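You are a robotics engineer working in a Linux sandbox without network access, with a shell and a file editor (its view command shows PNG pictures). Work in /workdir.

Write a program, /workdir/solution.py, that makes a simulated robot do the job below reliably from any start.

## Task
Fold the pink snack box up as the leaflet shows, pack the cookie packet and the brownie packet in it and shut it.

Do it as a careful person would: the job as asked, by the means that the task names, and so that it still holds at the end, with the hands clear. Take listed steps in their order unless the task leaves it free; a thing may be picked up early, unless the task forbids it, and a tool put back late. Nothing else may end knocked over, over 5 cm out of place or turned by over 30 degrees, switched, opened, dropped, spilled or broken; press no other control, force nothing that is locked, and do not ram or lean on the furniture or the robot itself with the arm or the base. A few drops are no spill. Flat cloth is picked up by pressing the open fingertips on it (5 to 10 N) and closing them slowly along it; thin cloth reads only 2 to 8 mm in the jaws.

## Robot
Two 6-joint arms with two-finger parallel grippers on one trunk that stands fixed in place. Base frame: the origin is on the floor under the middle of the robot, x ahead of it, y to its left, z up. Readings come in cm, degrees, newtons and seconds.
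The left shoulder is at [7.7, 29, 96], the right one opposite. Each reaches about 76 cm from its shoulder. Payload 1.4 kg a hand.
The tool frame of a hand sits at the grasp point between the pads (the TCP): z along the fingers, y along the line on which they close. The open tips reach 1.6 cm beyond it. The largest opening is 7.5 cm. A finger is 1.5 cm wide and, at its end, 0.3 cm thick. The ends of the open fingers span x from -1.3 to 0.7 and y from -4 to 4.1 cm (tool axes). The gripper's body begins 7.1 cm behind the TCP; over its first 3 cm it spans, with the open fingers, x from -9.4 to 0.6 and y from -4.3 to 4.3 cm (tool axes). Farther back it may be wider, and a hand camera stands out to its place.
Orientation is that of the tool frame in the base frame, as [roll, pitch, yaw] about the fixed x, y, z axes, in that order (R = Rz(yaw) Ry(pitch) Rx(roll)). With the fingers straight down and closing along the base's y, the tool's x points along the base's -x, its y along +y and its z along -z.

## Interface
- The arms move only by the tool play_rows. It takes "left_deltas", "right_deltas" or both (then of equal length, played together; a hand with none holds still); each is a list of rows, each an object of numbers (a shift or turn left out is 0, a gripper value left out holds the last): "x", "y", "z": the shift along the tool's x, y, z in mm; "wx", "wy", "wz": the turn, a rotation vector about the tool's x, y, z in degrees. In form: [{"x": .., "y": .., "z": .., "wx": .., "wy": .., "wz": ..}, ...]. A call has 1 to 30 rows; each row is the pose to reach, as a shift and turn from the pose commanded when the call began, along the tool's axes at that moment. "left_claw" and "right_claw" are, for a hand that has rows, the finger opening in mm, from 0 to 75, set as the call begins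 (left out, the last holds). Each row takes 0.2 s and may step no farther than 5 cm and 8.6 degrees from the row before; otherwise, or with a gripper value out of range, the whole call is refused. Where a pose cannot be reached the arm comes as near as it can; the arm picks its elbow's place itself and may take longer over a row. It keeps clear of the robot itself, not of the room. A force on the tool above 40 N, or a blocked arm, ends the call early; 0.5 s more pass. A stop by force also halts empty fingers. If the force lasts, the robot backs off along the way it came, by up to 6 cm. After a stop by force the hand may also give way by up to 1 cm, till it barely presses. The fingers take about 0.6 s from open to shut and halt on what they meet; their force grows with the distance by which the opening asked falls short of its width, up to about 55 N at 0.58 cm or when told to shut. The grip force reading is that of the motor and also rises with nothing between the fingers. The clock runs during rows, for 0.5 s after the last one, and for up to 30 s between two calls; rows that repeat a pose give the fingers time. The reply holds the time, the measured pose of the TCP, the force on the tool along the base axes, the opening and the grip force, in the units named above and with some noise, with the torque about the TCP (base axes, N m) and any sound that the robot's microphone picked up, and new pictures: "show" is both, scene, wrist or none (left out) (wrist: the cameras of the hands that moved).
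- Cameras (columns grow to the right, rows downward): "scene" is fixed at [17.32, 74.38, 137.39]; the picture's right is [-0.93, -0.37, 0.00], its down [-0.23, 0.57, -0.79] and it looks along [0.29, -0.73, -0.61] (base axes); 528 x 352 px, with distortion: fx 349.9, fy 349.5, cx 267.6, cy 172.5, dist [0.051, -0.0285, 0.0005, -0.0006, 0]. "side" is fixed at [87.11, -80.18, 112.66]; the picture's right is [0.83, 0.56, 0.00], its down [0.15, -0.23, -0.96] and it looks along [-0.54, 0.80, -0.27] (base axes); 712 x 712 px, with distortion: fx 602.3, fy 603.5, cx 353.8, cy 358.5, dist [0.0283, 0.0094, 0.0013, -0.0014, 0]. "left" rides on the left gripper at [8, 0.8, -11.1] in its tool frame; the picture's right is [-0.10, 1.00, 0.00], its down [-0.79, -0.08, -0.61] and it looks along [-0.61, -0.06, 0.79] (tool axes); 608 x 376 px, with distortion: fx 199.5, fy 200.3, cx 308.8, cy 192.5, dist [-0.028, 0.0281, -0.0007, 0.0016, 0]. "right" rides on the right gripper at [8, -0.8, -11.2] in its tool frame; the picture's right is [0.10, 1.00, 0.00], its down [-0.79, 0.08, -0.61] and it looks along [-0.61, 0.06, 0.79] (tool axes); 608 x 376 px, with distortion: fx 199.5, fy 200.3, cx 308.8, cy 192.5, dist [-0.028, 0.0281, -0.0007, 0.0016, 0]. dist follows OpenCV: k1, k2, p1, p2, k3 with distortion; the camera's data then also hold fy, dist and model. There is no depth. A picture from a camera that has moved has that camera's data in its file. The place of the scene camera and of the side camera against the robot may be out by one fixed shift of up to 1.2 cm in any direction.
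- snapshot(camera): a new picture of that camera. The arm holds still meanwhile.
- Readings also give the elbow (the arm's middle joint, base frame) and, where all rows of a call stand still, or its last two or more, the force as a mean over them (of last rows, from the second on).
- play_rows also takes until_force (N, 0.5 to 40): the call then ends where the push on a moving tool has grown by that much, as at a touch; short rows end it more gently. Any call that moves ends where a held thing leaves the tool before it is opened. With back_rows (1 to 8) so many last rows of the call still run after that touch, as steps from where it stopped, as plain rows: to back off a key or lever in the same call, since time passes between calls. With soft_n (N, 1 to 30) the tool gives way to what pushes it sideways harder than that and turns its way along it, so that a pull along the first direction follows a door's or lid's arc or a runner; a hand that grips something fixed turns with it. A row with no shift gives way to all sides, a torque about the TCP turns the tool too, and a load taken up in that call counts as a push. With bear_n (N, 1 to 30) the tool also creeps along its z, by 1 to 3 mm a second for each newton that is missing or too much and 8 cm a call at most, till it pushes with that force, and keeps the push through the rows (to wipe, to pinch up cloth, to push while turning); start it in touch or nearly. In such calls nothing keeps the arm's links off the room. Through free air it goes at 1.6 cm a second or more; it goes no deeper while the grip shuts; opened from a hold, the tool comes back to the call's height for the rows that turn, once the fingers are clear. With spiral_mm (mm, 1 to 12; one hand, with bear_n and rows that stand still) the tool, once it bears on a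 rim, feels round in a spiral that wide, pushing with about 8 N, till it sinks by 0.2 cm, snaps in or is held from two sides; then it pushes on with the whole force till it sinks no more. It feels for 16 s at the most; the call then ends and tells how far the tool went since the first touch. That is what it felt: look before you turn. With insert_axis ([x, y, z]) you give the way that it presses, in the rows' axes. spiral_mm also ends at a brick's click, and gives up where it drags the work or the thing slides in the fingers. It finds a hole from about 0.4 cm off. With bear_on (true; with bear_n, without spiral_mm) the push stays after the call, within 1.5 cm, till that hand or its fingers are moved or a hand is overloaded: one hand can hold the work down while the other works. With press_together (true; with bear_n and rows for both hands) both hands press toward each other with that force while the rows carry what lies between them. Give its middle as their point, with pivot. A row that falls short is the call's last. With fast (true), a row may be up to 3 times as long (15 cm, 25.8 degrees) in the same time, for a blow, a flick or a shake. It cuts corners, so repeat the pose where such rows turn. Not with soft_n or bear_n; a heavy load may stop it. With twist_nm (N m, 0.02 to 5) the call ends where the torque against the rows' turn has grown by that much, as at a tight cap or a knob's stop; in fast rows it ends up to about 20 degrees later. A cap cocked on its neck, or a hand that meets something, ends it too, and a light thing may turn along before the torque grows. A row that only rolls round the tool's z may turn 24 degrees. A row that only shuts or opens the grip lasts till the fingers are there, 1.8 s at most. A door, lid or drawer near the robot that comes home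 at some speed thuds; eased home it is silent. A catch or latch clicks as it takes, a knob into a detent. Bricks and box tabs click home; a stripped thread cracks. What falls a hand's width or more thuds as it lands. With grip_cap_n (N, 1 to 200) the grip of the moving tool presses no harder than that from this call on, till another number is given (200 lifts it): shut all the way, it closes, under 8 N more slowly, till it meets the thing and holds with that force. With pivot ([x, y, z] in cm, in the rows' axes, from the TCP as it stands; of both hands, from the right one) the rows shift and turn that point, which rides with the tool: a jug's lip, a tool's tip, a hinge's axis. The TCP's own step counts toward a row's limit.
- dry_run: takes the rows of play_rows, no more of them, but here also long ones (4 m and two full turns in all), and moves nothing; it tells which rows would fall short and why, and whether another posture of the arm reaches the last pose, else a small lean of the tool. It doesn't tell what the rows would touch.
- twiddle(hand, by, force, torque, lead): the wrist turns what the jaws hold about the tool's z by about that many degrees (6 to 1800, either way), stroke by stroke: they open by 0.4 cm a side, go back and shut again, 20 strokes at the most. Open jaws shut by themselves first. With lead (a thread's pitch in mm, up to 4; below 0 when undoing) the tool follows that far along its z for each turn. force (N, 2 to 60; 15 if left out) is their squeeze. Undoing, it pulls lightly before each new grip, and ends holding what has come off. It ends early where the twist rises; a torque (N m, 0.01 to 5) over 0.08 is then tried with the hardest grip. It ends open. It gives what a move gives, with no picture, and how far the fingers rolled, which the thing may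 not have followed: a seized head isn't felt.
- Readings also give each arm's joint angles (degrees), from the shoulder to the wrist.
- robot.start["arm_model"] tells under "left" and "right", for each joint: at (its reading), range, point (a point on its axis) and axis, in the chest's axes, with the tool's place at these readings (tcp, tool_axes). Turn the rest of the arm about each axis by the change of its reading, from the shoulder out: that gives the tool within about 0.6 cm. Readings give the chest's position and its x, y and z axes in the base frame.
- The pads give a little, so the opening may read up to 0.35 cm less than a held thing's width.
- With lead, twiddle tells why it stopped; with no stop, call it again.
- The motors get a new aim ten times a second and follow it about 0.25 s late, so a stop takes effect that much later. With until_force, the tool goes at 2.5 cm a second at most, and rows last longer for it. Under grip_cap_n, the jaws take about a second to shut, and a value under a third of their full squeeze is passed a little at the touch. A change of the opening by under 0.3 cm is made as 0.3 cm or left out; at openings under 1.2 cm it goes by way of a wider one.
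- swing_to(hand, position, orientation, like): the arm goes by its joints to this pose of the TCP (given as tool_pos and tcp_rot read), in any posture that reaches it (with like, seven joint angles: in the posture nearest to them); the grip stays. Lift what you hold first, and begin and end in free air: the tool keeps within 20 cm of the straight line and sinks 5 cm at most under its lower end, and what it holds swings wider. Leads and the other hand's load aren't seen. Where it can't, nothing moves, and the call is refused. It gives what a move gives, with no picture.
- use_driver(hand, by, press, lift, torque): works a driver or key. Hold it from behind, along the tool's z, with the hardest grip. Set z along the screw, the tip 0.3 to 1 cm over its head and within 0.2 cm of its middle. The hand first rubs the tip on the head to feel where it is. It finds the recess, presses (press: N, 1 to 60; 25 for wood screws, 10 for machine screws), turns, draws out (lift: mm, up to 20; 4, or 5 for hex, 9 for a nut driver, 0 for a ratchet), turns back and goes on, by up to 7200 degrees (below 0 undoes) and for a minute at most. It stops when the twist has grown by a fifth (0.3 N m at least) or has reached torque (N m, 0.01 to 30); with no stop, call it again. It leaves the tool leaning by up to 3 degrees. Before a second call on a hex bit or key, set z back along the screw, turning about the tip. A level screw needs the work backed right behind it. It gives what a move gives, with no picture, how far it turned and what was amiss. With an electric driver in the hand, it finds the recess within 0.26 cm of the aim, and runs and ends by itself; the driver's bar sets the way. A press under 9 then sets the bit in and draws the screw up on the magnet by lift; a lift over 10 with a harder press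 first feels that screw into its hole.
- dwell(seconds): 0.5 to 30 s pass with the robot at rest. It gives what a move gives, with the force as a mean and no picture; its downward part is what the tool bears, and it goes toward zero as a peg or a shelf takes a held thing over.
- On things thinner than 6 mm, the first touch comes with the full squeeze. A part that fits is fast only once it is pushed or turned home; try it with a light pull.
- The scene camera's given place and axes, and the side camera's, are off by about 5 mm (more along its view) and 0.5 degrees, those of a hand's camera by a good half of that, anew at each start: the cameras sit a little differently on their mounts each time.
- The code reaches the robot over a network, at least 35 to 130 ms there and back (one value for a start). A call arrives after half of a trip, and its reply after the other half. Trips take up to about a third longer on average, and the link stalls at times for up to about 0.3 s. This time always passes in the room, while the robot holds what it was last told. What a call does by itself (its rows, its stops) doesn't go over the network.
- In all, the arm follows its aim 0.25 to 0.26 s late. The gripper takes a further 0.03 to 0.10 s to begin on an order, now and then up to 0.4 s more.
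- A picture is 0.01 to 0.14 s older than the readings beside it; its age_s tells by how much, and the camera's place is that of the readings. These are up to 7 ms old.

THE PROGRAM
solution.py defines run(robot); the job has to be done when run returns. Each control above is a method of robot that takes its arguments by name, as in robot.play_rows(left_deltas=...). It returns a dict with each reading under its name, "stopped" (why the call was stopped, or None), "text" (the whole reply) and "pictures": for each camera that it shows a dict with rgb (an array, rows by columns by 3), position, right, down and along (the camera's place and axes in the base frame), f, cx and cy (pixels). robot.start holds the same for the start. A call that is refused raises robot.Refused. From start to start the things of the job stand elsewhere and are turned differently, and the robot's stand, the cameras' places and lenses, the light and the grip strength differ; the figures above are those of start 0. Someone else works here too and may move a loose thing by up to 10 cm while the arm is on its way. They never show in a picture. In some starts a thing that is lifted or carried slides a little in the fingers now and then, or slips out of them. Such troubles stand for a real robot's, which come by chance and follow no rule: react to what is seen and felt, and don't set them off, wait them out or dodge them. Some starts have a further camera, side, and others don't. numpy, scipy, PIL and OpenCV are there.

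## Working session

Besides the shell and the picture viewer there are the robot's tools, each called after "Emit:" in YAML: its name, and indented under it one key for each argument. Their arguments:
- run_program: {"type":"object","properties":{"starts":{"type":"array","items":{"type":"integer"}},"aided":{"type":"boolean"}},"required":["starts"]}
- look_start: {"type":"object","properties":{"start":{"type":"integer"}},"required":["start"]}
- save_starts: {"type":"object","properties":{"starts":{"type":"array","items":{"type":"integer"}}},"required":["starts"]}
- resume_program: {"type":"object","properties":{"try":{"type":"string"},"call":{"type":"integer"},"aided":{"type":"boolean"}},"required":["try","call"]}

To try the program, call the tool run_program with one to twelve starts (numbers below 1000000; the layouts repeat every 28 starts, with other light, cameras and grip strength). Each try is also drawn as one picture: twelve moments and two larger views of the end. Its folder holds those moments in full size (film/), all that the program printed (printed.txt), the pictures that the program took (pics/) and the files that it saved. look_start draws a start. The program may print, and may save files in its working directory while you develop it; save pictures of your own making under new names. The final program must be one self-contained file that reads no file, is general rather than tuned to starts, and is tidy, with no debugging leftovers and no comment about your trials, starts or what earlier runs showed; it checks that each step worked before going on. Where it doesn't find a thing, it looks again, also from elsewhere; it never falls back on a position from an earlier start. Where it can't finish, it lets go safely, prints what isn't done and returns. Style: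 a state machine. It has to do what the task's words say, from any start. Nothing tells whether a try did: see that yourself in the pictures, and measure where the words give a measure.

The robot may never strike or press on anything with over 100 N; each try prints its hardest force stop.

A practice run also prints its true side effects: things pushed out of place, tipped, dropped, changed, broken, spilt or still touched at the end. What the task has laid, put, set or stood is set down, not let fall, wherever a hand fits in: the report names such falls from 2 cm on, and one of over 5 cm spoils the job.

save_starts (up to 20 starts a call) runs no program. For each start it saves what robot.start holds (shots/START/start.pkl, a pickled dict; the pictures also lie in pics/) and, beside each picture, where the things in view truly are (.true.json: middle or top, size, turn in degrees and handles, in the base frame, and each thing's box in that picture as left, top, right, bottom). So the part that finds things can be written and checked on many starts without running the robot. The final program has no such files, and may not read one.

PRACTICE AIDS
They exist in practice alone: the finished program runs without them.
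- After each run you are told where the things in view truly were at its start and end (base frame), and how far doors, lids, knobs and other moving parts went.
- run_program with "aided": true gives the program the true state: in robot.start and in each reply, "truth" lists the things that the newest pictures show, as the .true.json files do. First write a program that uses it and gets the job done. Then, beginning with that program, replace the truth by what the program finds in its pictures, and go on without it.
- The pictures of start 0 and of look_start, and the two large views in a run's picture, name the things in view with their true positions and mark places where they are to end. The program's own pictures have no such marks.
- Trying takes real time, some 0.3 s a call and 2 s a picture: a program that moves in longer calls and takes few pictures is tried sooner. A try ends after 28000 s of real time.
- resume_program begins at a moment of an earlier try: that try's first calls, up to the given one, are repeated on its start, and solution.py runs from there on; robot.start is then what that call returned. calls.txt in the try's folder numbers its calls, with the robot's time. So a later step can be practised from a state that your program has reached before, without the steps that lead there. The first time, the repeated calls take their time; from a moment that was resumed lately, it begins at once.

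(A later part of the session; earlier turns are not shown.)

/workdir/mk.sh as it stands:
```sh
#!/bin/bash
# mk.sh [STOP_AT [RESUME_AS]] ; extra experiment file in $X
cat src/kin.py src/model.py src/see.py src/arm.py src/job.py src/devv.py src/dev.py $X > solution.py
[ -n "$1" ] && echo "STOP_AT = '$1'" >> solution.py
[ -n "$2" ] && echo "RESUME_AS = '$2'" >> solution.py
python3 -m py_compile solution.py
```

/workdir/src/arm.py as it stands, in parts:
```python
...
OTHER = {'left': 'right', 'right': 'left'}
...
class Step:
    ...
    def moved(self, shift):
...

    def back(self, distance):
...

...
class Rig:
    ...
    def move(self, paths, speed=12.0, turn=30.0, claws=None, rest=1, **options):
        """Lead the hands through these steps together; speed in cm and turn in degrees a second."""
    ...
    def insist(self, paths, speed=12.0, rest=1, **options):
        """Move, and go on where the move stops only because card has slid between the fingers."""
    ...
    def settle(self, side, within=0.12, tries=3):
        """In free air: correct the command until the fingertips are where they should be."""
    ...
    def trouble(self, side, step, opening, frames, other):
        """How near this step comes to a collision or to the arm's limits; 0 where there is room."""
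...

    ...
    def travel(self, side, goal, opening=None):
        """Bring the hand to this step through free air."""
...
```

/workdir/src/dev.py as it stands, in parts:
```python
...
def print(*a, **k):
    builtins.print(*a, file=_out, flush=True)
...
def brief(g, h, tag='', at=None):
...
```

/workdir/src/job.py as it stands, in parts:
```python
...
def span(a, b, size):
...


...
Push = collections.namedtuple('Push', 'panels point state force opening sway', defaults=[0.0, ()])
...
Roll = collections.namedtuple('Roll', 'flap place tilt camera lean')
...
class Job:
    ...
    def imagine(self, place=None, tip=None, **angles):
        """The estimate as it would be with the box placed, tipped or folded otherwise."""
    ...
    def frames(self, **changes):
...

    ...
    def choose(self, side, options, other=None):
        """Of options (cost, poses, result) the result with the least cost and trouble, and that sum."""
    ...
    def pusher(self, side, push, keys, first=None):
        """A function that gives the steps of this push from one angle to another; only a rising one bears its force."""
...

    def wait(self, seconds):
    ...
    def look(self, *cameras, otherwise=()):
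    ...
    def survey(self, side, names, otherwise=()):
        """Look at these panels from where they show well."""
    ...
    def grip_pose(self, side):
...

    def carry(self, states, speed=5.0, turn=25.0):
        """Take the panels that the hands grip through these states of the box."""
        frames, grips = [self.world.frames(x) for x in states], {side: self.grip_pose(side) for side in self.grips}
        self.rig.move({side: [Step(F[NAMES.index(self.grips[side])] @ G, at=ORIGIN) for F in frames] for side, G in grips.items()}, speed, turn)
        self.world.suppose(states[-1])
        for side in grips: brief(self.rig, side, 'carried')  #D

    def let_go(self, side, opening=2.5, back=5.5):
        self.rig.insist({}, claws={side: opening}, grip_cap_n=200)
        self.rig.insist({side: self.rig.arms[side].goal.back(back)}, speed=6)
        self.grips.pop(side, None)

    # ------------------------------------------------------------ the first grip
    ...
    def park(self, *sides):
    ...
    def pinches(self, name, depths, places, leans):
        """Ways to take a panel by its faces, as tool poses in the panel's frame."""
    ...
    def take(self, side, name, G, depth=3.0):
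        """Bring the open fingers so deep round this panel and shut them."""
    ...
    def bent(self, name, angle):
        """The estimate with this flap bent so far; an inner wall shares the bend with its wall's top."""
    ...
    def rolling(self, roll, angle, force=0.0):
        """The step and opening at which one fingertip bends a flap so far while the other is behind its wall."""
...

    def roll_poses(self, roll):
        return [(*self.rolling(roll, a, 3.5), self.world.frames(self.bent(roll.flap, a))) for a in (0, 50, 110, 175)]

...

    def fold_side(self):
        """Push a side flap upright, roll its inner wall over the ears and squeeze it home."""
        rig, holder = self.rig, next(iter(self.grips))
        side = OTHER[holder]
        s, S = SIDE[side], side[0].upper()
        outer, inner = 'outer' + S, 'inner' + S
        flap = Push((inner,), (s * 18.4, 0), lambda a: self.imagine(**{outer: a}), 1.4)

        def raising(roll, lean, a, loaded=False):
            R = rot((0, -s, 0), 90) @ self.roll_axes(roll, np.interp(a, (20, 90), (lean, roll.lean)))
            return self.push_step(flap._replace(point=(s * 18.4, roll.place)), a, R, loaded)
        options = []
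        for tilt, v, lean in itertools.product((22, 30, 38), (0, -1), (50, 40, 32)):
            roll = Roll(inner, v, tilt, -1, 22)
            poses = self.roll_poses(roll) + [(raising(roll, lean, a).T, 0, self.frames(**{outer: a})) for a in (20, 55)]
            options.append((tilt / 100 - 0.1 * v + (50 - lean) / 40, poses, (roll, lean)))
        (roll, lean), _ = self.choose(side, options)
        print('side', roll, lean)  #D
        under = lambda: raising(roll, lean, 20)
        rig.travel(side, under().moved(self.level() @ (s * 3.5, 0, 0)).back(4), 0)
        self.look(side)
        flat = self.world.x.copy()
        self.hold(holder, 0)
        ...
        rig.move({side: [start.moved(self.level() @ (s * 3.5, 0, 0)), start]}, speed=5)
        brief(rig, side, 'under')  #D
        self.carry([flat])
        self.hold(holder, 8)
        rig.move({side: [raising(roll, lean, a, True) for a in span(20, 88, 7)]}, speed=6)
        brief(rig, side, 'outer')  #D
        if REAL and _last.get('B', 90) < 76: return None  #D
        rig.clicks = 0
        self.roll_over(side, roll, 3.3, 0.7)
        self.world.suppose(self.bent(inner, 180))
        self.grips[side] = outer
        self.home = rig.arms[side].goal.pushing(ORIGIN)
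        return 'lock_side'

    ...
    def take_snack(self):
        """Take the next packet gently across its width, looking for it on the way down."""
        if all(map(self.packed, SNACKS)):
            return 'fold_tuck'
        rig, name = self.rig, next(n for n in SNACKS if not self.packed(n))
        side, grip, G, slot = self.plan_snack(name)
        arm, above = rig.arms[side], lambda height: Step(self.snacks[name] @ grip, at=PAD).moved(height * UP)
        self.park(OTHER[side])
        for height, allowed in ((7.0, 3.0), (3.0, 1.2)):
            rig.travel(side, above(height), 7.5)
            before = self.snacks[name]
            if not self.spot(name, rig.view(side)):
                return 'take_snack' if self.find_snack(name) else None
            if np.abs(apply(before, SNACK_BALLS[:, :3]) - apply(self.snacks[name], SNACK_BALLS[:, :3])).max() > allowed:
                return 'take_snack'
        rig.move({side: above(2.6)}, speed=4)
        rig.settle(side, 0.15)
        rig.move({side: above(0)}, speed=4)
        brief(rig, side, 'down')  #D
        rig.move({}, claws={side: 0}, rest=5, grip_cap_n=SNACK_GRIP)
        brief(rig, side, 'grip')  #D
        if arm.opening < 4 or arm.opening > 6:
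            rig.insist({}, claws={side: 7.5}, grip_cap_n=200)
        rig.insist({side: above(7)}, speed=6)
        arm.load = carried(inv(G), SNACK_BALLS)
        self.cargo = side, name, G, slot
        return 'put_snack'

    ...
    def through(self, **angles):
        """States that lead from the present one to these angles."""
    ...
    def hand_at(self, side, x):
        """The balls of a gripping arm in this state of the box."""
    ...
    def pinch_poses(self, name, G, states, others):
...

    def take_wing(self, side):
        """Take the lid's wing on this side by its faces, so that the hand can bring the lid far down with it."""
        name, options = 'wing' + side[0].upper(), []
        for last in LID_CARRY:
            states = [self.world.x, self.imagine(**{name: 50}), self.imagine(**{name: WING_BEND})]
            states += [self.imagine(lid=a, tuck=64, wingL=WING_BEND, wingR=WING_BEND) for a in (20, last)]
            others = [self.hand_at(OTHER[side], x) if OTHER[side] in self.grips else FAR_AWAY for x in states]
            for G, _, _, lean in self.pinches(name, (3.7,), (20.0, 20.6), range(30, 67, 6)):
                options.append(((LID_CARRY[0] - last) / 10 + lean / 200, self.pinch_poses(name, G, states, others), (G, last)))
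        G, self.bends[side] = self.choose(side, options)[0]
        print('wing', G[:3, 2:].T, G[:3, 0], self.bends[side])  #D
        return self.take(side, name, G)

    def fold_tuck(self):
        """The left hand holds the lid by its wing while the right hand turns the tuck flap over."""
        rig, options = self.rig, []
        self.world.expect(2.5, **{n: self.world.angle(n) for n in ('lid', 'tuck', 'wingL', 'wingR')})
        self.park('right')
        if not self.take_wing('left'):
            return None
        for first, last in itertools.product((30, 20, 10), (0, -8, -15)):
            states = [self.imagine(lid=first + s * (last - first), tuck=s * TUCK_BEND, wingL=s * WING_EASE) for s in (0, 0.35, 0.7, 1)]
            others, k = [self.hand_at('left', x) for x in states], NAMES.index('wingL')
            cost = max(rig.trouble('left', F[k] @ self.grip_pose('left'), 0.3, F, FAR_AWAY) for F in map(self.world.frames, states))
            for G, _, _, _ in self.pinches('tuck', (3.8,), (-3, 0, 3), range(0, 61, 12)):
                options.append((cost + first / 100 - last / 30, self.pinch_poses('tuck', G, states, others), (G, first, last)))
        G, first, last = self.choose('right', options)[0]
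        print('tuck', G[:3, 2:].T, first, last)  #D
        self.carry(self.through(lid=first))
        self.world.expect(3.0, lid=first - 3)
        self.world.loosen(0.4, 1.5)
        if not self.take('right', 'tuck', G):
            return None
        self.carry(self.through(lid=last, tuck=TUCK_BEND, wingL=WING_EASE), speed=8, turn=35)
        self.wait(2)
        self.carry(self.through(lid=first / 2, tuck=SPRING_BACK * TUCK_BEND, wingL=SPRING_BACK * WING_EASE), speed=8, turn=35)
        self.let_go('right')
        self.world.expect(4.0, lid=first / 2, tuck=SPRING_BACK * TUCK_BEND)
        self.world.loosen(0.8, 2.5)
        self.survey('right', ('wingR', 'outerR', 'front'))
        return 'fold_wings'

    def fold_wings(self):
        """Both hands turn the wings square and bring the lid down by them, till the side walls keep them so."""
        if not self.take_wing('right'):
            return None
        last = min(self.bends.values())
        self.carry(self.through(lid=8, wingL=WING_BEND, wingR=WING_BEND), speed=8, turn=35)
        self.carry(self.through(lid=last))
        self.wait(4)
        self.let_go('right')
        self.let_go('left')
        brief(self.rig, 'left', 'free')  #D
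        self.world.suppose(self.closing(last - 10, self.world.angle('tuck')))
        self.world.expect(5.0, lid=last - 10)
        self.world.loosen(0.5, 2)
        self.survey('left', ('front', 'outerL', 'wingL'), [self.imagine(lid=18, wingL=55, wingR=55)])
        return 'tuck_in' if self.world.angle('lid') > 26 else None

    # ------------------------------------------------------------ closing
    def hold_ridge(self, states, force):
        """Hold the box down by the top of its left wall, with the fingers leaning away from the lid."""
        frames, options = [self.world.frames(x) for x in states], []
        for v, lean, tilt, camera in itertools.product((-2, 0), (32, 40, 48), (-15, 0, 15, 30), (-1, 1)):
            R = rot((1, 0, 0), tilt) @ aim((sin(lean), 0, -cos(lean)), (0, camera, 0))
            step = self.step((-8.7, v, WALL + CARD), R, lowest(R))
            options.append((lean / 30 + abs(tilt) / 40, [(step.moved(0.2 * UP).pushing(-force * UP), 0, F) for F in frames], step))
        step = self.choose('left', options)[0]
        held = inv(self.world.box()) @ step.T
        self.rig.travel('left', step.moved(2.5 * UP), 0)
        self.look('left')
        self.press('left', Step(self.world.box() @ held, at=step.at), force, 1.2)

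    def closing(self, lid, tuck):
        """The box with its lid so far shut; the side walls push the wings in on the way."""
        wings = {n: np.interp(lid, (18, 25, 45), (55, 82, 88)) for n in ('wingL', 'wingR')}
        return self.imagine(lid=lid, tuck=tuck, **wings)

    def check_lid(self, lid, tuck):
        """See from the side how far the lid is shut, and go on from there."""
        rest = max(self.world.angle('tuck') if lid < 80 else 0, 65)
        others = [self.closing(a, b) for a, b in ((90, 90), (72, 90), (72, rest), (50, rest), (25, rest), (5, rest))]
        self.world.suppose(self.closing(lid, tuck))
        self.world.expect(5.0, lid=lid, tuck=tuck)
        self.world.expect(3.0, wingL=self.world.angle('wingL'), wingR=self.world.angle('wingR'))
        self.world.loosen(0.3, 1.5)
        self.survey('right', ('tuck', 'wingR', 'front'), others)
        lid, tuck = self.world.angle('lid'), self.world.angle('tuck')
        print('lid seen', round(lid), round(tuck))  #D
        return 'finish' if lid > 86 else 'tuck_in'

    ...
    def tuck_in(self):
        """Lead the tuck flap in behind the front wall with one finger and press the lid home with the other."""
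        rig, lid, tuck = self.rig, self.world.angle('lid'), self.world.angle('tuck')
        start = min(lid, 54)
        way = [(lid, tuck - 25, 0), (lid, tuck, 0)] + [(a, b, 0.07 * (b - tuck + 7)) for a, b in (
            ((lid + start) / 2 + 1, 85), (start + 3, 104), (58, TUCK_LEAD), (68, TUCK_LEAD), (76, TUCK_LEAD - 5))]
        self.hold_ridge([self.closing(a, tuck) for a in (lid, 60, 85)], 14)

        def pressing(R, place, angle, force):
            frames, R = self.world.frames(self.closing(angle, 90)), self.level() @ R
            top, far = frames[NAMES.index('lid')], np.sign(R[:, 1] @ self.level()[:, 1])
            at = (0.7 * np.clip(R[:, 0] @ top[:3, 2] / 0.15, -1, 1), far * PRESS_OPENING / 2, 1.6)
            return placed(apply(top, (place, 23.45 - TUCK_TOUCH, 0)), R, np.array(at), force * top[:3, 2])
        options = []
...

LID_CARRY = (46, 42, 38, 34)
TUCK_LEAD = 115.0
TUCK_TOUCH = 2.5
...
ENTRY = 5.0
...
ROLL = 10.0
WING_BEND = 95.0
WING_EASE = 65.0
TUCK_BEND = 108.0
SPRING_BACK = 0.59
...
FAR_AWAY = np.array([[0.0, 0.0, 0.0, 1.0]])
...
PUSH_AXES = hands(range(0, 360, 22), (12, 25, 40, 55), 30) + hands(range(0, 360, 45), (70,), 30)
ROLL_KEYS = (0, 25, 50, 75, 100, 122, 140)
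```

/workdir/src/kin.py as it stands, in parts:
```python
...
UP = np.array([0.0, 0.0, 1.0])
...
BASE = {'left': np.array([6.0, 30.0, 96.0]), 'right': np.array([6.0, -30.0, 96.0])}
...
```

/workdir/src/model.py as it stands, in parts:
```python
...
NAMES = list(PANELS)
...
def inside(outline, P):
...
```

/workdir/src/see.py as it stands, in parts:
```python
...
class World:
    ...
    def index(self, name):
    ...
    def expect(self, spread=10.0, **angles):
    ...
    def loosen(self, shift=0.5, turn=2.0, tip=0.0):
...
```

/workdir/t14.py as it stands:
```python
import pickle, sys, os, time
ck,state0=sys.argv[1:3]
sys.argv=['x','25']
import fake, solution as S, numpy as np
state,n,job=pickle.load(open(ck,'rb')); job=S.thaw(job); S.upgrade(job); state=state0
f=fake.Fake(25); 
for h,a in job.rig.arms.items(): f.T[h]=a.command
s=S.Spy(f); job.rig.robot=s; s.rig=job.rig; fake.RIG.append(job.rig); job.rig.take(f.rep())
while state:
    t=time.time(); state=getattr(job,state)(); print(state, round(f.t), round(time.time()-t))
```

```bash
cd /workdir && cp src/job.py src/job_031.bak && python3 - <<'EOF'
import re
s=open('src/job.py').read()
a=s.index("    def take_wing(self, side):"); b=s.index("    # ------------------------------------------------------------ closing")
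new='''    def fold_wings(self):
        """Both hands take the lid's wings by their faces and turn them square together."""
        self.world.expect(2.5, **{n: self.world.angle(n) for n in ('lid', 'tuck', 'wingL', 'wingR')})
        self.park('right')
        for side in BASE:
            name, options = 'wing' + side[0].upper(), []
            states = [self.imagine(wingL=a, wingR=a) for a in (self.world.angle(name), 50, WING_BEND)]
            others = [self.hand_at(OTHER[side], x) if OTHER[side] in self.grips else FAR_AWAY for x in states]
            for G, _, v, lean in self.pinches(name, (3.7,), (19.0, 20.2), range(30, 67, 6)):
                options.append((lean / 200 + v / 20, self.pinch_poses(name, G, states, others), G))
            if not self.take(side, name, self.choose(side, options)[0]):
                return None
        self.carry(self.through(wingL=WING_BEND, wingR=WING_BEND), speed=8, turn=35)
        self.wait(1)
        rest = dict.fromkeys(('wingL', 'wingR'), SPRING_BACK * WING_BEND)
        self.carry(self.through(**rest), speed=8, turn=35)
        self.let_go('left', 'right')
        self.world.expect(4.0, **rest)
        self.world.loosen(0.5, 2)
        return 'crease_wings'

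    def crease_wings(self):
        """Both hands roll the wings on and squeeze them against the lid, so that they spring back to square."""
        rig, rolls = self.rig, {}
        for side in BASE:
            name, options = 'wing' + side[0].upper(), []
            for v, tilt, camera in itertools.product((17.5, 19.0), range(-20, -66, -9), (-1, 1)):
                roll = Roll(name, v, tilt, camera, 0)
                poses = self.roll_poses(roll, (self.world.angle(name) - 15, 100, 175), 2)
                if side == 'left':
                    poses.append((*poses[-1][:2], self.frames(wingL=175, tuck=TUCK_BEND)))
                options.append((-tilt / 100, poses, roll))
            rolls[side] = self.choose(side, options)[0]
        print(rolls)  #D
        before = lambda roll: self.rolling(roll, self.world.angle(roll.flap) - 12)
        for side, roll in rolls.items():
            step, opening = before(roll)
            rig.travel(side, step.back(3), opening)
        self.look('left', 'right')
        rig.move({side: before(roll)[0] for side, roll in rolls.items()}, speed=4)
        for side in rolls:
            rig.settle(side, 0.2)
        self.roll_over(rolls, WING_KEYS, 1.5)
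        self.world.expect(2.0, wingL=175, wingR=175)
        self.grips = dict.fromkeys(BASE, 'lid')
        self.wait(2)
        self.unroll('right', rolls['right'])
        self.rolls = rolls
        return 'fold_tuck'

    def unroll(self, side, roll):
        """Let a squeezed wing spring back, and take the hand away."""
        for angle in (130, 80):
            step, opening = self.rolling(roll, angle)
            self.rig.insist({side: step}, claws={side: opening}, speed=4, rest=0, grip_cap_n=200)
        self.let_go(side, opening=opening + 0.5, back=3.5)
        brief(self.rig, side, 'unrolled')  #D
        self.world.expect(5.0, **{roll.flap: 95})
        self.world.loosen(0.4, 1.5)

    def fold_tuck(self):
        """The left hand holds the lid while the right hand turns the tuck flap over."""
        rig, options, k = self.rig, [], NAMES.index('lid')
        for first, last in itertools.product((25, 15, 5), (0, -8, -15)):
            states = [self.imagine(lid=first + s * (last - first), tuck=s * TUCK_BEND) for s in (0, 0.35, 0.7, 1)]
            others = [self.hand_at('left', x) for x in states]
            cost = max(rig.trouble('left', F[k] @ self.grip_pose('left'), 0.3, F, FAR_AWAY) for F in map(self.world.frames, states))
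            for G, _, _, _ in self.pinches('tuck', (3.8,), (-3, 0, 3), range(0, 61, 12)):
                options.append((cost + first / 100 - last / 30, self.pinch_poses('tuck', G, states, others), (G, first, last)))
        G, first, last = self.choose('right', options)[0]
        print('tuck', G[:3, 2:].T, first, last)  #D
        self.carry(self.through(lid=first))
        self.world.expect(3.0, lid=first - 2)
        self.world.loosen(0.4, 1.5)
        if not self.take('right', 'tuck', G):
            return None
        self.carry(self.through(lid=last, tuck=TUCK_BEND), speed=8, turn=35)
        self.wait(1)
        self.carry(self.through(lid=8, tuck=SPRING_BACK * TUCK_BEND), speed=8, turn=35)
        self.let_go('right')
        self.unroll('left', self.rolls['left'])
        self.world.expect(4.0, lid=5, tuck=SPRING_BACK * TUCK_BEND)
        self.survey('left', ('front', 'outerL', 'wingL'))
        return 'tuck_in'

'''
s=s[:a]+new+s[b:]
s=s.replace("            return 'fold_tuck'\n        rig, name","            return 'fold_wings'\n        rig, name")
s=s.replace('''    def let_go(self, side, opening=2.5, back=5.5):
        self.rig.insist({}, claws={side: opening}, grip_cap_n=200)
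        self.rig.insist({side: self.rig.arms[side].goal.back(back)}, speed=6)
        self.grips.pop(side, None)
''','''    def let_go(self, *sides, opening=2.5, back=5.5):
        self.rig.insist({}, claws=dict.fromkeys(sides, opening), grip_cap_n=200)
        self.rig.insist({side: self.rig.arms[side].goal.back(back) for side in sides}, speed=6)
        for side in sides:
            self.grips.pop(side, None)
''')
a=s.index("    def roll_poses(self, roll):"); b=s.index("    def fold_side(self):")
s=s[:a]+'''    def roll_poses(self, roll, angles, force):
        return [(*self.rolling(roll, a, force), self.world.frames(self.bent(roll.flap, a))) for a in angles]

    def roll_over(self, rolls, angles, force, lift=0.0):
        """Roll flaps over their creases and squeeze them against the panels that carry them."""
        rig = self.rig
        for angle in angles:
            steps, openings = zip(*(self.rolling(roll, angle, force) for roll in rolls.values()))
            rig.insist(dict(zip(rolls, steps)), claws=dict(zip(rolls, openings)), speed=4, rest=0)
            for side in rolls: brief(rig, side, f'roll {angle}')  #D
        steps = {side: self.rolling(roll, 180)[0].moved(lift * UP) for side, roll in rolls.items()}
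        rig.insist(steps, claws=dict.fromkeys(rolls, 0), speed=1.5, rest=3, grip_cap_n=20)
        for side in rolls: brief(rig, side, 'shut')  #D

'''+s[b:]
s=s.replace("self.roll_poses(roll) + [","self.roll_poses(roll, (0, 50, 110, 175), 3.5) + [")
s=s.replace("self.roll_over(side, roll, 3.3, 0.7)","self.roll_over({side: roll}, WALL_KEYS, 3.3, 0.7)")
s=s.replace("ROLL_KEYS = (0, 25, 50, 75, 100, 122, 140)","WALL_KEYS = (25, 50, 75, 100, 122, 140)\nWING_KEYS = (100, 122, 140)")
s=s.replace("LID_CARRY = (46, 42, 38, 34)\n","").replace("WING_EASE = 65.0\n","").replace("WING_BEND = 95.0","WING_BEND = 98.0")
s=s.replace("""        wings = {n: np.interp(lid, (18, 25, 45), (55, 82, 88)) for n in ('wingL', 'wingR')}
        return self.imagine(lid=lid, tuck=tuck, **wings)""","""        return self.imagine(lid=lid, tuck=tuck)""")
open('src/job.py','w').write(s)
EOF
./mk.sh && TR=0.3 python3 t14.py runs/027_start25/ck_258_take_snack.pkl fold_wings 2>&1 | head -40
```

```text
crease_wings 29 1
 plan crease_wings r cost 0.5 worst 2/3 0.3 strain 0.0 ball 16 gap 0.2 lid [ 18  41  90   9 153 -46]
{'left': Roll(flap='wingL', place=17.5, tilt=-20, camera=1, lean=0), 'right': Roll(flap='wingR', place=19.0, tilt=-20, camera=-1, lean=0)}
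fold_tuck 50 1
tuck [[-0.41 -0.91  0.  ]
 [ 0.   27.25  0.13]] 15 -15
tuck_in 74 3
lead [ 0.    0.53 -0.85] [1. 0. 0.] 3
lid seen 89 90
finish 110 2
None 127 0
```

```bash
cd /workdir && python3 - <<'EOF'
s=open('src/job.py').read()
s=s.replace("""        self.survey('left', ('front', 'outerL', 'wingL'))
        return 'tuck_in'
""","""        self.survey('left', ('front', 'outerL', 'wingL'))
        return 'lower_lid'
""")
s=s.replace('''    def check_lid(self, lid, tuck):''','''    def lower_lid(self):
        """Push the lid down so far that it stays half shut, with its wings inside."""
        rig, first, tuck = self.rig, self.world.angle('lid') - 7, self.world.angle('tuck')
        self.hold_ridge([self.closing(a, tuck) for a in (first + 7, 45, 85)], 14)
        push = self.pusher('right', Push(('lid',), (4.0, 20.5), lambda a: self.closing(a, tuck), 1.5), span(first, LID_BEND, 45))
        start = push(first, first)[0]
        rig.travel('right', start.back(ENTRY), 0)
        rig.move({'right': start}, speed=7)
        rig.move({'right': push(first, 40)}, speed=6)  #D
        brief(rig, 'right', 'half')  #D
        rig.move({'right': push(40, LID_BEND)}, speed=6, rest=5)
        brief(rig, 'right', 'down')  #D
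        rig.move({'right': push(LID_BEND, 38)}, speed=7)
        brief(rig, 'right', 'off')  #D
        return self.check_lid(50, tuck)

    def check_lid(self, lid, tuck):''')
s=s.replace("        self.hold_ridge([self.closing(a, tuck) for a in (lid, 60, 85)], 14)\n","")
s=s.replace("TUCK_LEAD = 115.0","LID_BEND = 80.0\nTUCK_LEAD = 115.0")
open('src/job.py','w').write(s)
EOF
./mk.sh "" fold_wings && TR=0.3 python3 t14.py runs/027_start25/ck_258_take_snack.pkl fold_wings 2>&1 | head -40
```

```text
crease_wings 29 1
 plan crease_wings r cost 0.5 worst 2/3 0.3 strain 0.0 ball 16 gap 0.2 lid [ 18  41  90   9 153 -46]
{'left': Roll(flap='wingL', place=17.5, tilt=-20, camera=1, lean=0), 'right': Roll(flap='wingR', place=19.0, tilt=-20, camera=-1, lean=0)}
fold_tuck 50 1
tuck [[-0.41 -0.91  0.  ]
 [ 0.   27.25  0.13]] 15 -15
lower_lid 74 2
 plan lower_lid r cost 0.7 worst 0/13 0.4 strain 0.0 ball 37 gap -0.1 lid [ 28  50  51  58 119 -82]
lid seen 50 64
tuck_in 95 3
lead [ 0.    0.53 -0.85] [1. 0. 0.] 0.5
lid seen 89 90
finish 121 1
None 138 0
```

Emit:
resume_program:
  try: "027_start25"
  call: 258
  aided: true

```text
start 25: the program ran to its end; ended at 658 s after 38 calls; force stops 0; side effects: none; picture: runs/032_start25/film.png
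truly, at the start (base frame, cm): pink snack box middle [45.2, 7.1, 76.1], turned -106.0 degrees; cookie packet middle [60.1, -20.4, 77.6], turned -130.0 degrees; pink snack box inside top [45.6, 7.0, 76.3], turned -106.0 degrees; brownie packet middle [54.5, -27.2, 77.6], turned -130.0 degrees; pink snack box front wall middle [36.8, 9.5, 76.1], turned to 0.0 degrees (shut 90.0, open 0.0); pink snack box right front ear middle [33.8, -1.3, 76.1], turned to -0.0 degrees (shut 90.0, open 0.0); pink snack box left front ear middle [39.9, 20.3, 76.1], turned to -0.0 degrees (shut 90.0, open 0.0); pink snack box right outer wall middle [42.1, -3.9, 76.1], turned to 0.0 degrees (shut 90.0, open 0.0); pink snack box right wall top middle [41.2, -6.8, 76.1], turned to 0.0 degrees (shut 90.0, open 0.0); pink snack box left outer wall middle [48.3, 18.2, 76.1], turned to 0.0 degrees (shut 90.0, open 0.0); pink snack box right inner wall middle [40.4, -9.6, 76.1], turned to 0.0 degrees (shut 90.0, open 0.0); pink snack box left wall top middle [49.2, 21.1, 76.1], turned to 0.0 degrees (shut 90.0, open 0.0); pink snack box back wall middle [53.7, 4.7, 76.1], turned to -0.0 degrees (shut 90.0, open 0.0); pink snack box left inner wall middle [50.0, 23.9, 76.1], turned to 0.0 degrees (shut 90.0, open 0.0); pink snack box right back ear middle [50.5, -6.0, 76.1], turned to 0.0 degrees (shut 90.0, open 0.0); pink snack box left back ear middle [56.6, 15.5, 76.1], turned to 0.0 degrees (shut 90.0, open 0.0)
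truly, at the end (base frame, cm): pink snack box middle [40.5, 5.7, 76.1], turned -90.0 degrees; cookie packet middle [41.3, 2.1, 77.3], turned -86.0 degrees; pink snack box inside top [40.9, 5.7, 76.3], turned -90.0 degrees; brownie packet middle [41.5, 9.5, 77.3], turned -89.0 degrees; pink snack box left lid wing middle [44.9, 14.7, 87.6], turned to 49.8 degrees (shut 90.0, open 0.0); pink snack box right lid wing middle [44.9, -3.2, 87.6], turned to 51.6 degrees (shut 90.0, open 0.0); pink snack box lid middle [46.4, 5.7, 87.4], turned to 1.5 degrees (shut 90.0, open 0.0); pink snack box tuck flap middle [46.2, 5.7, 95.7], turned to -0.7 degrees (shut 90.0, open 0.0); pink snack box back wall middle [46.7, 5.7, 78.8], turned to 90.6 degrees (shut 90.0, open 0.0); pink snack box left wall top middle [40.5, 14.3, 81.5], turned to 84.4 degrees (shut 90.0, open 0.0); pink snack box right wall top middle [40.6, -2.8, 81.5], turned to 83.7 degrees (shut 90.0, open 0.0); pink snack box left inner wall middle [40.5, 13.9, 78.9], turned to 94.8 degrees (shut 90.0, open 0.0); pink snack box left outer wall middle [40.5, 14.6, 78.8], turned to 89.5 degrees (shut 90.0, open 0.0); pink snack box right outer wall middle [40.6, -3.1, 78.8], turned to 89.5 degrees (shut 90.0, open 0.0); pink snack box right inner wall middle [40.6, -2.4, 78.9], turned to 95.5 degrees (shut 90.0, open 0.0); pink snack box left front ear middle [37.1, 14.2, 78.7], turned to 89.5 degrees (shut 90.0, open 0.0)
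truly, parts that move: pink snack box front wall turns from 90 (shut) to 0 (open) degrees: 0 at the start, 0 to 89.4 on the way, 89.4 at the end; pink snack box right front ear turns from 90 (shut) to 0 (open) degrees: -0 at the start, -0 to 89.5 on the way, 89.5 at the end; pink snack box left front ear turns from 90 (shut) to 0 (open) degrees: -0 at the start, -0 to 89.5 on the way, 89.5 at the end; pink snack box right outer wall turns from 90 (shut) to 0 (open) degrees: 0 at the start, 0 to 89.5 on the way, 89.5 at the end; pink snack box right wall top turns from 90 (shut) to 0 (open) degrees: 0 at the start, 0 to 83.7 on the way, 83.7 at the end; pink snack box left outer wall turns from 90 (shut) to 0 (open) degrees: 0 at the start, 0 to 89.5 on the way, 89.5 at the end; pink snack box right inner wall turns from 90 (shut) to 0 (open) degrees: 0 at the start, 0 to 95.5 on the way, 95.5 at the end; pink snack box left wall top turns from 90 (shut) to 0 (open) degrees: 0 at the start, 0 to 84.4 on the way, 84.4 at the end
```

```bash
cd /workdir; cat runs/032_start25/out.txt
```

```text
resume /workdir/runs/027_start25/ck_258_take_snack.key 0.11
261 look  l 0.72 n106 d 0.6,-0.1,-0.5  
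266 round l -11.5,6.4,14.2 F 0,0,-0 w 2.48 F=89 B=89 tuck=-1 tR=84 iR=96 wR=1 efL=90 oL=90 tL=84 iL=95 co=44.1,1.2,77.3,-87 br=44.4,8.5,77.3,-90 box=43.4,4.8,-90
267 shut l -11.5,6.3,14.2 F 0,0,-1 w 0.21 wL=2 co=44.1,1.2,77.4,-87 br=44.4,8.5,77.4,-90
268 look  l 0.82 n97 d 0.6,-0.2,-1.2 wL=-4/2 
270 look  r 0.72 n118 d 0.4,-0.2,-0.4 wL=8/2 
273 round r 11.3,6.7,14.4 F 0,-0,-0 w 2.6 oR=90 ebL=90
274 shut r 11.3,6.6,14.4 F 0,-0,-0 w 0.21 wR=3 wL=1 co=44.3,1.1,77.4,-85 br=44.4,8.4,77.4,-89 box=43.5,4.7,-89
275 look  r 0.72 n96 d 0.3,-0.1,-0.6 wL=7/1 
276 carried l -7.8,2.9,14.6 F -0,-2,1 w 0.21 B=90 lid=-1 efR=90 wR=96 wL=93 co=44.3,1.6,77.4,-87,t1 br=44.7,8.9,77.5,-91,t1 box=43.7,5.2,-91,t1,z76.2
276 carried r 6.9,3.0,14.8 F 1,0,-0 w 0.21 
278 carried l -10.4,3.7,14.4 F 1,1,-1 w 0.2 lid=-2 wR=56 wL=55 co=44.0,1.5,77.4,-88 br=44.4,8.8,77.4,-91 box=43.4,5.2,-91
278 carried r 9.5,3.4,14.8 F 0,-1,0 w 0.21 
== 280 t628 -> crease_wings F=89 lid=-1 tuck=-1 efR=90 oR=90 tR=84 iR=96 wR=52 ebL=90 oL=90 tL=84 iL=95 wL=50 co=44.0,1.5,77.3,-88 br=44.4,8.8,77.3,-91 box=43.4,5.2,-91
{'left': Roll(flap='wingL', place=19.0, tilt=-20, camera=1, lean=0), 'right': Roll(flap='wingR', place=19.0, tilt=-20, camera=-1, lean=0)}
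284 look  l+r 0.87 n199 d 0.6,-0.3,-0.7 wR=56/52 wL=53/50 
288 roll 100 l -7.8,3.5,12.9 F 4,1,-0 w 4.1 lid=2 co=41.9,1.5,77.3,-86 br=42.1,8.9,77.3,-89 box=41.1,5.1,-90
288 roll 100 r 7.7,4.0,13.0 F -3,-0,-0 w 4.11 
289 roll 122 l -6.0,3.7,12.8 F 0,-0,0 w 3.4 co=41.6,2.1,77.3,-85 br=41.6,9.6,77.3,-88 box=40.8,5.8,-89
289 roll 122 r 6.1,4.2,13.3 F -0,-0,-0 w 3.41 
290 roll 140 l -5.4,4.5,12.9 F 0,0,0 w 2.5 
290 roll 140 r 5.5,5.0,13.4 F -0,-0,-0 w 2.51 
291 shut l -4.7,6.5,12.8 F -0,-1,0 w 0.0 
291 shut r 4.8,6.6,13.2 F -0,-1,-0 w 0.0 
296 unrolled r 11.7,3.8,14.4 F 0,-1,-0 w 4.5 B=91 co=41.3,2.1,77.3,-86 br=41.5,9.5,77.3,-89 box=40.5,5.7,-90
== 296 t658 -> fold_tuck B=91 lid=2 tuck=-1 oR=90 tR=84 iR=96 wR=52 efL=90 oL=90 tL=84 iL=95 wL=50 co=41.3,2.1,77.3,-86 br=41.5,9.5,77.3,-89 box=40.5,5.7,-90
Traceback (most recent call last):
  File "solution.py", line 2332, in run
    pickle.dump((state, s.n, freeze(job)), open(f'ck_{s.n:03d}_{state}.pkl', 'wb')); g.robot, g.reply = s, reply
    ~~~~~~~~~~~^^^^^^^^^^^^^^^^^^^^^^^^^^^^^^^^^^^^^^^^^^^^^^^^^^^^^^^^^^^^^^^^^^^^
_pickle.PicklingError: Can't pickle <class '<run_path>.Roll'>: import of module '<run_path>' failed
```

```bash
cd /workdir && sed -n 1925,1947p runs/028_start25/solution.py; python3 - <<'EOF'
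s=open('src/job.py').read()
a=s.index("    def fold_wings(self):"); b=s.index("    def crease_wings(self):")
new='''    def fold_wings(self):
        """Both hands take the lid's wings by their faces and turn them far beyond square, one after the other."""
        self.world.expect(2.5, **{n: self.world.angle(n) for n in ('lid', 'tuck', 'wingL', 'wingR')})
        self.park('right')
        tops = {}
        for side in BASE:
            name, options = 'wing' + side[0].upper(), []
            for top in WING_BENDS:
                states = [self.imagine(**{'wingL': WING_ASIDE, name: a}) for a in (self.world.angle(name), 50, 95, top)]
                others = [self.hand_at(OTHER[side], x) if OTHER[side] in self.grips else FAR_AWAY for x in states]
                for G, _, v, lean in self.pinches(name, (3.7,), (19.0, 20.2), range(30, 67, 6)):
                    options.append((lean / 200 + v / 20 - top / 12, self.pinch_poses(name, G, states, others), (G, top)))
            G, tops[name] = self.choose(side, options)[0]
            if not self.take(side, name, G):
                return None
        print(tops)  #D
        rests = {name: SPRING_BACK * top for name, top in tops.items()}
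        for name, other in itertools.permutations(tops):
            self.carry(self.through(**{name: tops[name], other: WING_ASIDE}), speed=8, turn=35)
        self.carry(self.through(**rests), speed=8, turn=35)
        self.let_go('left', 'right')
        self.world.expect(4.0, **{name: rest - 4 for name, rest in rests.items()})
        self.world.loosen(0.5, 2)
        return 'crease_wings'

'''
s=s[:a]+new+s[b:]
s=s.replace("WING_BEND = 98.0","WING_BENDS = (136, 130, 124, 118)\nWING_ASIDE = 58.0")
s=s.replace("        self.rolls = rolls\n        return 'fold_tuck'","        self.roll = tuple(rolls['left'])\n        return 'fold_tuck'").replace("self.rolls['left'])","Roll(*self.roll))")
s=s.replace("""    def carry(self, states, speed=5.0, turn=25.0):""","""    def carry(self, states, speed=5.0, turn=25.0):""")
open('src/job.py','w').write(s)
EOF
./mk.sh "" fold_wings && TR=0.3 python3 t14.py runs/027_start25/ck_258_take_snack.pkl fold_wings 2>&1 | head -40
```

```text
        return arm_balls(side, self.world.frames(x)[NAMES.index(self.grips[side])] @ self.grip_pose(side), 0.3)

    def pinch_poses(self, name, G, states, others):
        k, frames = NAMES.index(name), [self.world.frames(x) for x in states]
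        poses = [(F[k] @ G, 0.3, F, other) for F, other in zip(frames, others)]
        return poses[::-1] + [(frames[0][k] @ G @ pose(None, (0, 0, -d)), PINCH_OPENING, frames[0], others[0]) for d in (0, 4)]

    def take_wings(self):
        """Each hand takes the lid's wing on its side by its faces."""
        self.world.expect(2.5, lid=self.world.angle('lid'), tuck=0, wingL=0, wingR=0)
        for side in BASE:
            name, options = 'wing' + side[0].upper(), []
            for bend in (WING_BEND, WING_BEND - 10, WING_BEND - 20):
                states = [self.imagine(**{name: a}) for a in span(0, bend, 45)]
                for G, _, v, lean in self.pinches(name, (3.8,), (19.5, 20.3), range(12, 61, 6)):
                    poses = self.pinch_poses(name, G, states, [FAR_AWAY] * len(states))
                    options.append(((WING_BEND - bend) / 10 + abs(lean - 33) / 100, poses, (G, bend)))
            G, self.bends[name] = self.choose(side, options)[0]
            self.park(*(other for other in BASE if other != side and other not in self.grips))
            if not self.take(side, name, G):
                return None
        return 'fold_wings'

{'wingL': 136, 'wingR': 130}
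crease_wings 32 2
 plan crease_wings r cost 0.5 worst 2/3 0.3 strain 0.0 ball 16 gap 0.2 lid [ 18  41  90   9 153 -46]
{'left': Roll(flap='wingL', place=17.5, tilt=-20, camera=1, lean=0), 'right': Roll(flap='wingR', place=19.0, tilt=-20, camera=-1, lean=0)}
fold_tuck 54 3
tuck [[-0.41 -0.91  0.  ]
 [ 0.   27.25  0.13]] 15 -15
lower_lid 78 3
 plan lower_lid r cost 0.7 worst 0/13 0.4 strain 0.0 ball 37 gap -0.1 lid [ 28  50  51  58 119 -82]
lid seen 50 64
tuck_in 99 4
lead [ 0.    0.53 -0.85] [1. 0. 0.] 0.5
lid seen 89 90
finish 125 1
None 143 0
```

Emit:
resume_program:
  try: "027_start25"
  call: 258
  aided: true

```text
start 25: the program ran to its end; ended at 821 s after 97 calls; force stops 0; side effects: none; picture: runs/033_start25/film.png
truly, at the start (base frame, cm): pink snack box middle [45.2, 7.1, 76.1], turned -106.0 degrees; cookie packet middle [60.1, -20.4, 77.6], turned -130.0 degrees; pink snack box inside top [45.6, 7.0, 76.3], turned -106.0 degrees; brownie packet middle [54.5, -27.2, 77.6], turned -130.0 degrees; pink snack box front wall middle [36.8, 9.5, 76.1], turned to 0.0 degrees (shut 90.0, open 0.0); pink snack box right front ear middle [33.8, -1.3, 76.1], turned to -0.0 degrees (shut 90.0, open 0.0); pink snack box left front ear middle [39.9, 20.3, 76.1], turned to -0.0 degrees (shut 90.0, open 0.0); pink snack box right outer wall middle [42.1, -3.9, 76.1], turned to 0.0 degrees (shut 90.0, open 0.0); pink snack box right wall top middle [41.2, -6.8, 76.1], turned to 0.0 degrees (shut 90.0, open 0.0); pink snack box left outer wall middle [48.3, 18.2, 76.1], turned to 0.0 degrees (shut 90.0, open 0.0); pink snack box right inner wall middle [40.4, -9.6, 76.1], turned to 0.0 degrees (shut 90.0, open 0.0); pink snack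 box left wall top middle [49.2, 21.1, 76.1], turned to 0.0 degrees (shut 90.0, open 0.0); pink snack box back wall middle [53.7, 4.7, 76.1], turned to -0.0 degrees (shut 90.0, open 0.0); pink snack box left inner wall middle [50.0, 23.9, 76.1], turned to 0.0 degrees (shut 90.0, open 0.0); pink snack box right back ear middle [50.5, -6.0, 76.1], turned to 0.0 degrees (shut 90.0, open 0.0); pink snack box left back ear middle [56.6, 15.5, 76.1], turned to 0.0 degrees (shut 90.0, open 0.0)
truly, at the end (base frame, cm): pink snack box middle [44.5, 4.0, 76.1], turned -86.0 degrees; cookie packet middle [45.4, 0.7, 77.3], turned -85.0 degrees; pink snack box inside top [44.9, 4.1, 76.3], turned -86.0 degrees; brownie packet middle [44.9, 7.9, 77.3], turned -85.0 degrees; pink snack box right wall top middle [45.1, -4.5, 81.5], turned to 83.6 degrees (shut 90.0, open 0.0); pink snack box right outer wall middle [45.1, -4.8, 78.8], turned to 89.5 degrees (shut 90.0, open 0.0); pink snack box right inner wall middle [45.1, -4.1, 78.9], turned to 95.5 degrees (shut 90.0, open 0.0); pink snack box right lid wing middle [45.0, -3.4, 79.3], turned to 98.8 degrees (shut 90.0, open 0.0); snack board middle [57.3, -23.8, 76.3], turned -130.0 degrees; pink snack box front wall middle [38.3, 3.6, 78.8], turned to 89.6 degrees (shut 90.0, open 0.0); pink snack box tuck flap middle [38.6, 3.6, 78.7], turned to 88.0 degrees (shut 90.0, open 0.0); pink snack box lid middle [44.6, 4.0, 81.2], turned to 91.5 degrees (shut 90.0, open 0.0); pink snack box left wall top middle [43.9, 12.5, 81.5], turned to 84.8 degrees (shut 90.0, open 0.0); pink snack box left outer wall middle [43.9, 12.9, 78.8], turned to 89.5 degrees (shut 90.0, open 0.0); pink snack box left inner wall middle [43.9, 12.1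, 78.9], turned to 94.4 degrees (shut 90.0, open 0.0); pink snack box left lid wing middle [44.0, 11.3, 79.3], turned to 103.3 degrees (shut 90.0, open 0.0)
truly, parts that move: pink snack box front wall turns from 90 (shut) to 0 (open) degrees: 0 at the start, 0 to 89.7 on the way, 89.6 at the end; pink snack box right front ear turns from 90 (shut) to 0 (open) degrees: -0 at the start, -0 to 89.5 on the way, 89.5 at the end; pink snack box left front ear turns from 90 (shut) to 0 (open) degrees: -0 at the start, -0 to 89.5 on the way, 89.5 at the end; pink snack box right outer wall turns from 90 (shut) to 0 (open) degrees: 0 at the start, 0 to 89.5 on the way, 89.5 at the end; pink snack box right wall top turns from 90 (shut) to 0 (open) degrees: 0 at the start, 0 to 83.7 on the way, 83.6 at the end; pink snack box left outer wall turns from 90 (shut) to 0 (open) degrees: 0 at the start, 0 to 90.5 on the way, 89.5 at the end; pink snack box right inner wall turns from 90 (shut) to 0 (open) degrees: 0 at the start, 0 to 95.5 on the way, 95.5 at the end; pink snack box left wall top turns from 90 (shut) to 0 (open) degrees: 0 at the start, 0 to 84.8 on the way, 84.8 at the end
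```

```bash
cd /workdir; cat runs/033_start25/out.txt
```

```text
resume /workdir/runs/027_start25/ck_258_take_snack.key 0.11
261 look  l 0.69 n106 d 0.6,-0.1,-0.5  
264 round l -11.4,6.5,14.6 F 0,0,-1 w 2.48 F=89 B=89 tuck=-1 tR=84 iR=96 wR=1 efL=90 oL=90 tL=84 iL=95 co=44.1,1.2,77.3,-87 br=44.4,8.5,77.3,-90 box=43.4,4.8,-90
265 shut l -11.4,6.5,14.6 F 0,0,-1 w 0.2 wL=3 co=44.3,1.4,77.3,-88 br=44.6,8.6,77.3,-91 box=43.5,4.9,-91
266 look  l 0.83 n89 d 0.7,-0.1,-0.1  
268 look  r 0.75 n125 d 0.7,-0.5,-0.5 wR=-4/1 wL=10/3 
271 round r 11.3,7.0,14.6 F -0,-0,-1 w 2.6 efR=90 oR=90 co=44.3,1.3,77.4,-88 br=44.6,8.6,77.4,-91
272 shut r 11.3,6.9,14.6 F -0,-0,-1 w 0.2 wR=-1 wL=0 co=44.7,1.1,77.4,-86 br=44.7,8.4,77.4,-89 box=43.8,4.6,-89
273 look  r 0.78 n81 d 0.6,-0.3,-1.2 wL=10/0 
{'wingL': 136, 'wingR': 130}
274   >> left hand out of reach, approached as far as the arm can: row 18 (row 18: the arm would meet the other arm; short by 0.2 cm and 6.0 degrees)
274 carried l -5.6,3.6,14.9 F 0,-0,0 w 0.2 B=90 lid=-1 wR=51 wL=124 co=44.9,1.2,77.3,-89 br=45.3,8.5,77.4,-92 box=44.2,4.8,-92
274 carried r 9.9,3.4,15.1 F -0,-0,0 w 0.21 
275 carried l -10.5,3.9,14.8 F 2,0,-1 w 0.2 lid=0 wR=124 wL=46 co=45.1,1.2,77.4,-87 br=45.3,8.5,77.4,-90 box=44.3,4.8,-90
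275 carried r 5.3,3.2,15.0 F 1,-1,-0 w 0.2 
276 carried l -9.3,3.1,15.0 F 1,1,-0 w 0.2 lid=-1 wR=70 wL=70 co=44.7,1.3,77.4,-89,t1 br=45.1,8.6,77.5,-92,t1 box=44.0,4.9,-92,t1,z76.2
276 carried r 8.8,2.6,15.1 F -0,-0,-0 w 0.2 
== 278 t634 -> crease_wings F=90 lid=-1 tuck=-1 efR=90 oR=90 tR=84 iR=96 wR=63 efL=90 oL=90 tL=84 iL=95 wL=64 co=44.7,1.4,77.3,-89 br=45.1,8.7,77.3,-92 box=44.0,5.0,-92
{'left': Roll(flap='wingL', place=17.5, tilt=-20, camera=1, lean=0), 'right': Roll(flap='wingR', place=19.0, tilt=-20, camera=-1, lean=0)}
284 look  l+r 0.88 n205 d 0.6,-0.3,-0.4 wR=70/63 
288 roll 100 l -7.3,3.3,11.6 F 3,3,-1 w 4.1 wR=100 wL=100 co=44.7,1.4,77.5,-89,t1 br=45.1,8.7,77.5,-92,t1 box=44.0,5.0,-92,t1,z76.3
288 roll 100 r 7.4,3.2,12.8 F -1,-0,0 w 4.11 
289 roll 122 l -6.4,3.9,11.5 F 2,1,-0 w 3.41 wR=112 wL=115 co=46.0,1.4,77.4,-89 br=46.2,8.6,77.4,-91 box=45.1,4.9,-91
289 roll 122 r 6.5,4.3,13.1 F -2,-0,0 w 3.42 
290 roll 140 l -6.0,4.7,11.6 F 3,1,-0 w 2.42 wR=122 wL=131 co=46.1,1.3,77.5,-88,t1 br=46.1,8.6,77.4,-89,t1 box=45.2,4.8,-90,t1,z76.2
290 roll 140 r 6.3,5.4,13.2 F -3,-0,-1 w 2.44 
291 shut l -5.6,6.6,11.6 F 4,1,-1 w 0.55 wR=172 wL=172 co=45.9,1.9,77.4,-88 br=45.9,9.1,77.4,-89 box=45.0,5.3,-90
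291 shut r 6.0,7.2,13.0 F -5,0,-1 w 0.41 
296 unrolled r 11.8,3.4,14.5 F -1,0,-1 w 4.54 wR=99 co=45.5,0.5,77.3,-89 br=45.5,7.7,77.3,-89 box=44.6,3.9,-90
== 296 t669 -> fold_tuck B=90 lid=-1 tuck=-1 efR=90 oR=90 tR=84 iR=96 wR=99 efL=90 oL=90 tL=84 iL=95 wL=172 co=45.5,0.5,77.3,-89 br=45.5,7.7,77.3,-89 box=44.6,3.9,-90
tuck [[-0.41 -0.91  0.  ]
 [ 0.   27.25  0.13]] 15 -15
297 carried l -5.9,4.7,12.1 F 1,3,-0 w 0.54 B=91 lid=8 co=45.1,0.5,77.4,-88 br=45.1,7.7,77.4,-89 box=44.3,3.9,-89
299 look  r 0.96 n80 d 0.6,-0.3,-0.8 lid=12/9 
304 round r -0.0,3.4,20.2 F 1,-1,2 w 2.64 lid=9 co=45.2,0.4,77.4,-88,t1 br=45.2,7.7,77.4,-89,t1 box=44.4,3.8,-89,t1,z76.2
305 shut r -0.1,3.3,20.4 F -0,0,1 w 0.21 lid=8 tuck=0 co=45.3,0.4,77.5,-88,t1 br=45.2,7.6,77.5,-89,t1 box=44.5,3.8,-89,t1,z76.3
306 look  r 0.91 n69 d 0.2,-0.0,-0.4 lid=12/8 
307 carried l -6.7,8.4,12.0 F -0,-3,1 w 0.54 B=90 lid=-5 tuck=103 co=45.6,0.6,77.9,-87,t6 br=45.5,7.8,77.9,-88,t6 box=44.7,4.0,-89,t6,z76.8
307 carried r 0.0,6.6,17.1 F 0,-2,-0 w 0.21 
309 carried l -6.7,5.5,12.5 F 1,3,-0 w 0.53 lid=6 tuck=64 co=45.5,0.7,77.6,-87,t2 br=45.3,7.9,77.6,-88,t2 box=44.8,4.1,-88,t2,z76.4
309 carried r -0.3,2.2,19.0 F 1,-1,-0 w 0.2 
315 unrolled l -11.9,2.6,12.4 F 2,2,-1 w 4.56 lid=1 tuck=56 wL=104 co=45.3,0.7,77.3,-85 br=44.9,7.9,77.3,-86 box=44.4,4.1,-86
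317 look  l 0.81 n124 d 0.3,-0.5,-1.2 lid=3/1 
== 318 t708 -> lower_lid F=90 lid=1 tuck=56 efR=90 oR=90 tR=84 iR=96 wR=99 oL=90 tL=84 iL=95 wL=104 co=45.3,0.7,77.3,-85 br=44.9,7.9,77.3,-86 box=44.4,4.1,-86
320 look  l 0.89 n161 d 0.4,-0.4,-1.3  
322 press l -9.1,-1.8,5.4 F 1,-0,-14 w 0.0 
325 half r 3.9,1.0,13.4 F 1,-2,-2 w 0.0 B=92 lid=36 tuck=55 wL=103
326 down r 3.9,-2.7,6.8 F 2,-0,1 w 0.0 B=91 lid=81
327 off r 4.1,1.3,12.8 F -0,1,0 w 0.0 lid=45
329 look  r 0.90 n124 d 0.4,-0.1,-0.2  
lid seen 49 54
== 330 t756 -> tuck_in F=90 B=91 lid=45 tuck=55 oR=90 tR=84 iR=96 wR=99 oL=90 tL=85 iL=95 wL=103 co=45.3,0.7,77.3,-85 br=44.9,7.9,77.3,-86 box=44.4,4.0,-86
lead [ 0.    0.53 -0.85] [1. 0. 0.] 0.5
332 look  r 0.81 n107 d 0.5,0.0,-0.4  
337 lead 49 54 miss [-0.06  0.04  0.14] r 0.6,-5.2,12.9 F -0,0,0 w 3.4 B=90 lid=48 tuck=61
338 lead 50 85 miss [-0.11  0.74  0.67] r 0.6,-5.4,11.0 F -0,2,-1 w 3.41 lid=55 tuck=77
339 lead 52 104 miss [-0.1   0.81  0.59] r 0.6,-5.1,10.2 F -0,4,-2 w 3.42 B=89 lid=58 tuck=91
340 lead 58 115 miss [-0.08  1.02  0.86] r 0.6,-5.3,8.7 F 0,5,-2 w 3.43 lid=65 tuck=98
341 lead 68 115 miss [-0.05  0.74  0.81] r 0.5,-5.6,6.8 F 0,5,-1 w 3.43 lid=74 tuck=99 co=45.4,0.7,77.3,-85 br=44.9,7.9,77.3,-85 box=44.5,4.0,-86
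342 lead 76 110 miss [0.01 0.54 0.35] r 0.5,-5.8,5.7 F -0,5,-2 w 3.44 lid=80 tuck=96
343 opened r 0.7,-3.1,7.0 F 0,-2,-1 w 5.55 B=90 lid=82 iL=94
344 lid 85 r 0.8,-3.5,5.7 F -0,-1,-2 w 5.56 B=91 lid=89 tuck=91
345 lid 92 r 0.9,-3.5,5.1 F -0,0,-6 w 5.56 lid=92 tuck=88
348 off r 0.2,-2.5,9.2 F -0,1,-1 w 5.54 
350 look  r 0.90 n95 d 0.5,-0.1,-0.2 lid=95/92 
lid seen 95 90
== 351 t802 -> finish F=90 B=91 lid=92 tuck=88 efR=90 tR=84 iR=96 wR=99 oL=90 tL=85 iL=94 wL=103 co=45.4,0.7,77.3,-85 br=44.9,7.9,77.3,-85 box=44.5,4.0,-86
== 355 t821 -> None F=90 lid=92 tuck=88 efR=90 oR=90 tR=84 iR=96 wR=99 oL=90 tL=85 iL=94 co=45.4,0.7,77.3,-85 br=44.9,7.9,77.3,-85 box=44.5,4.0,-86
```

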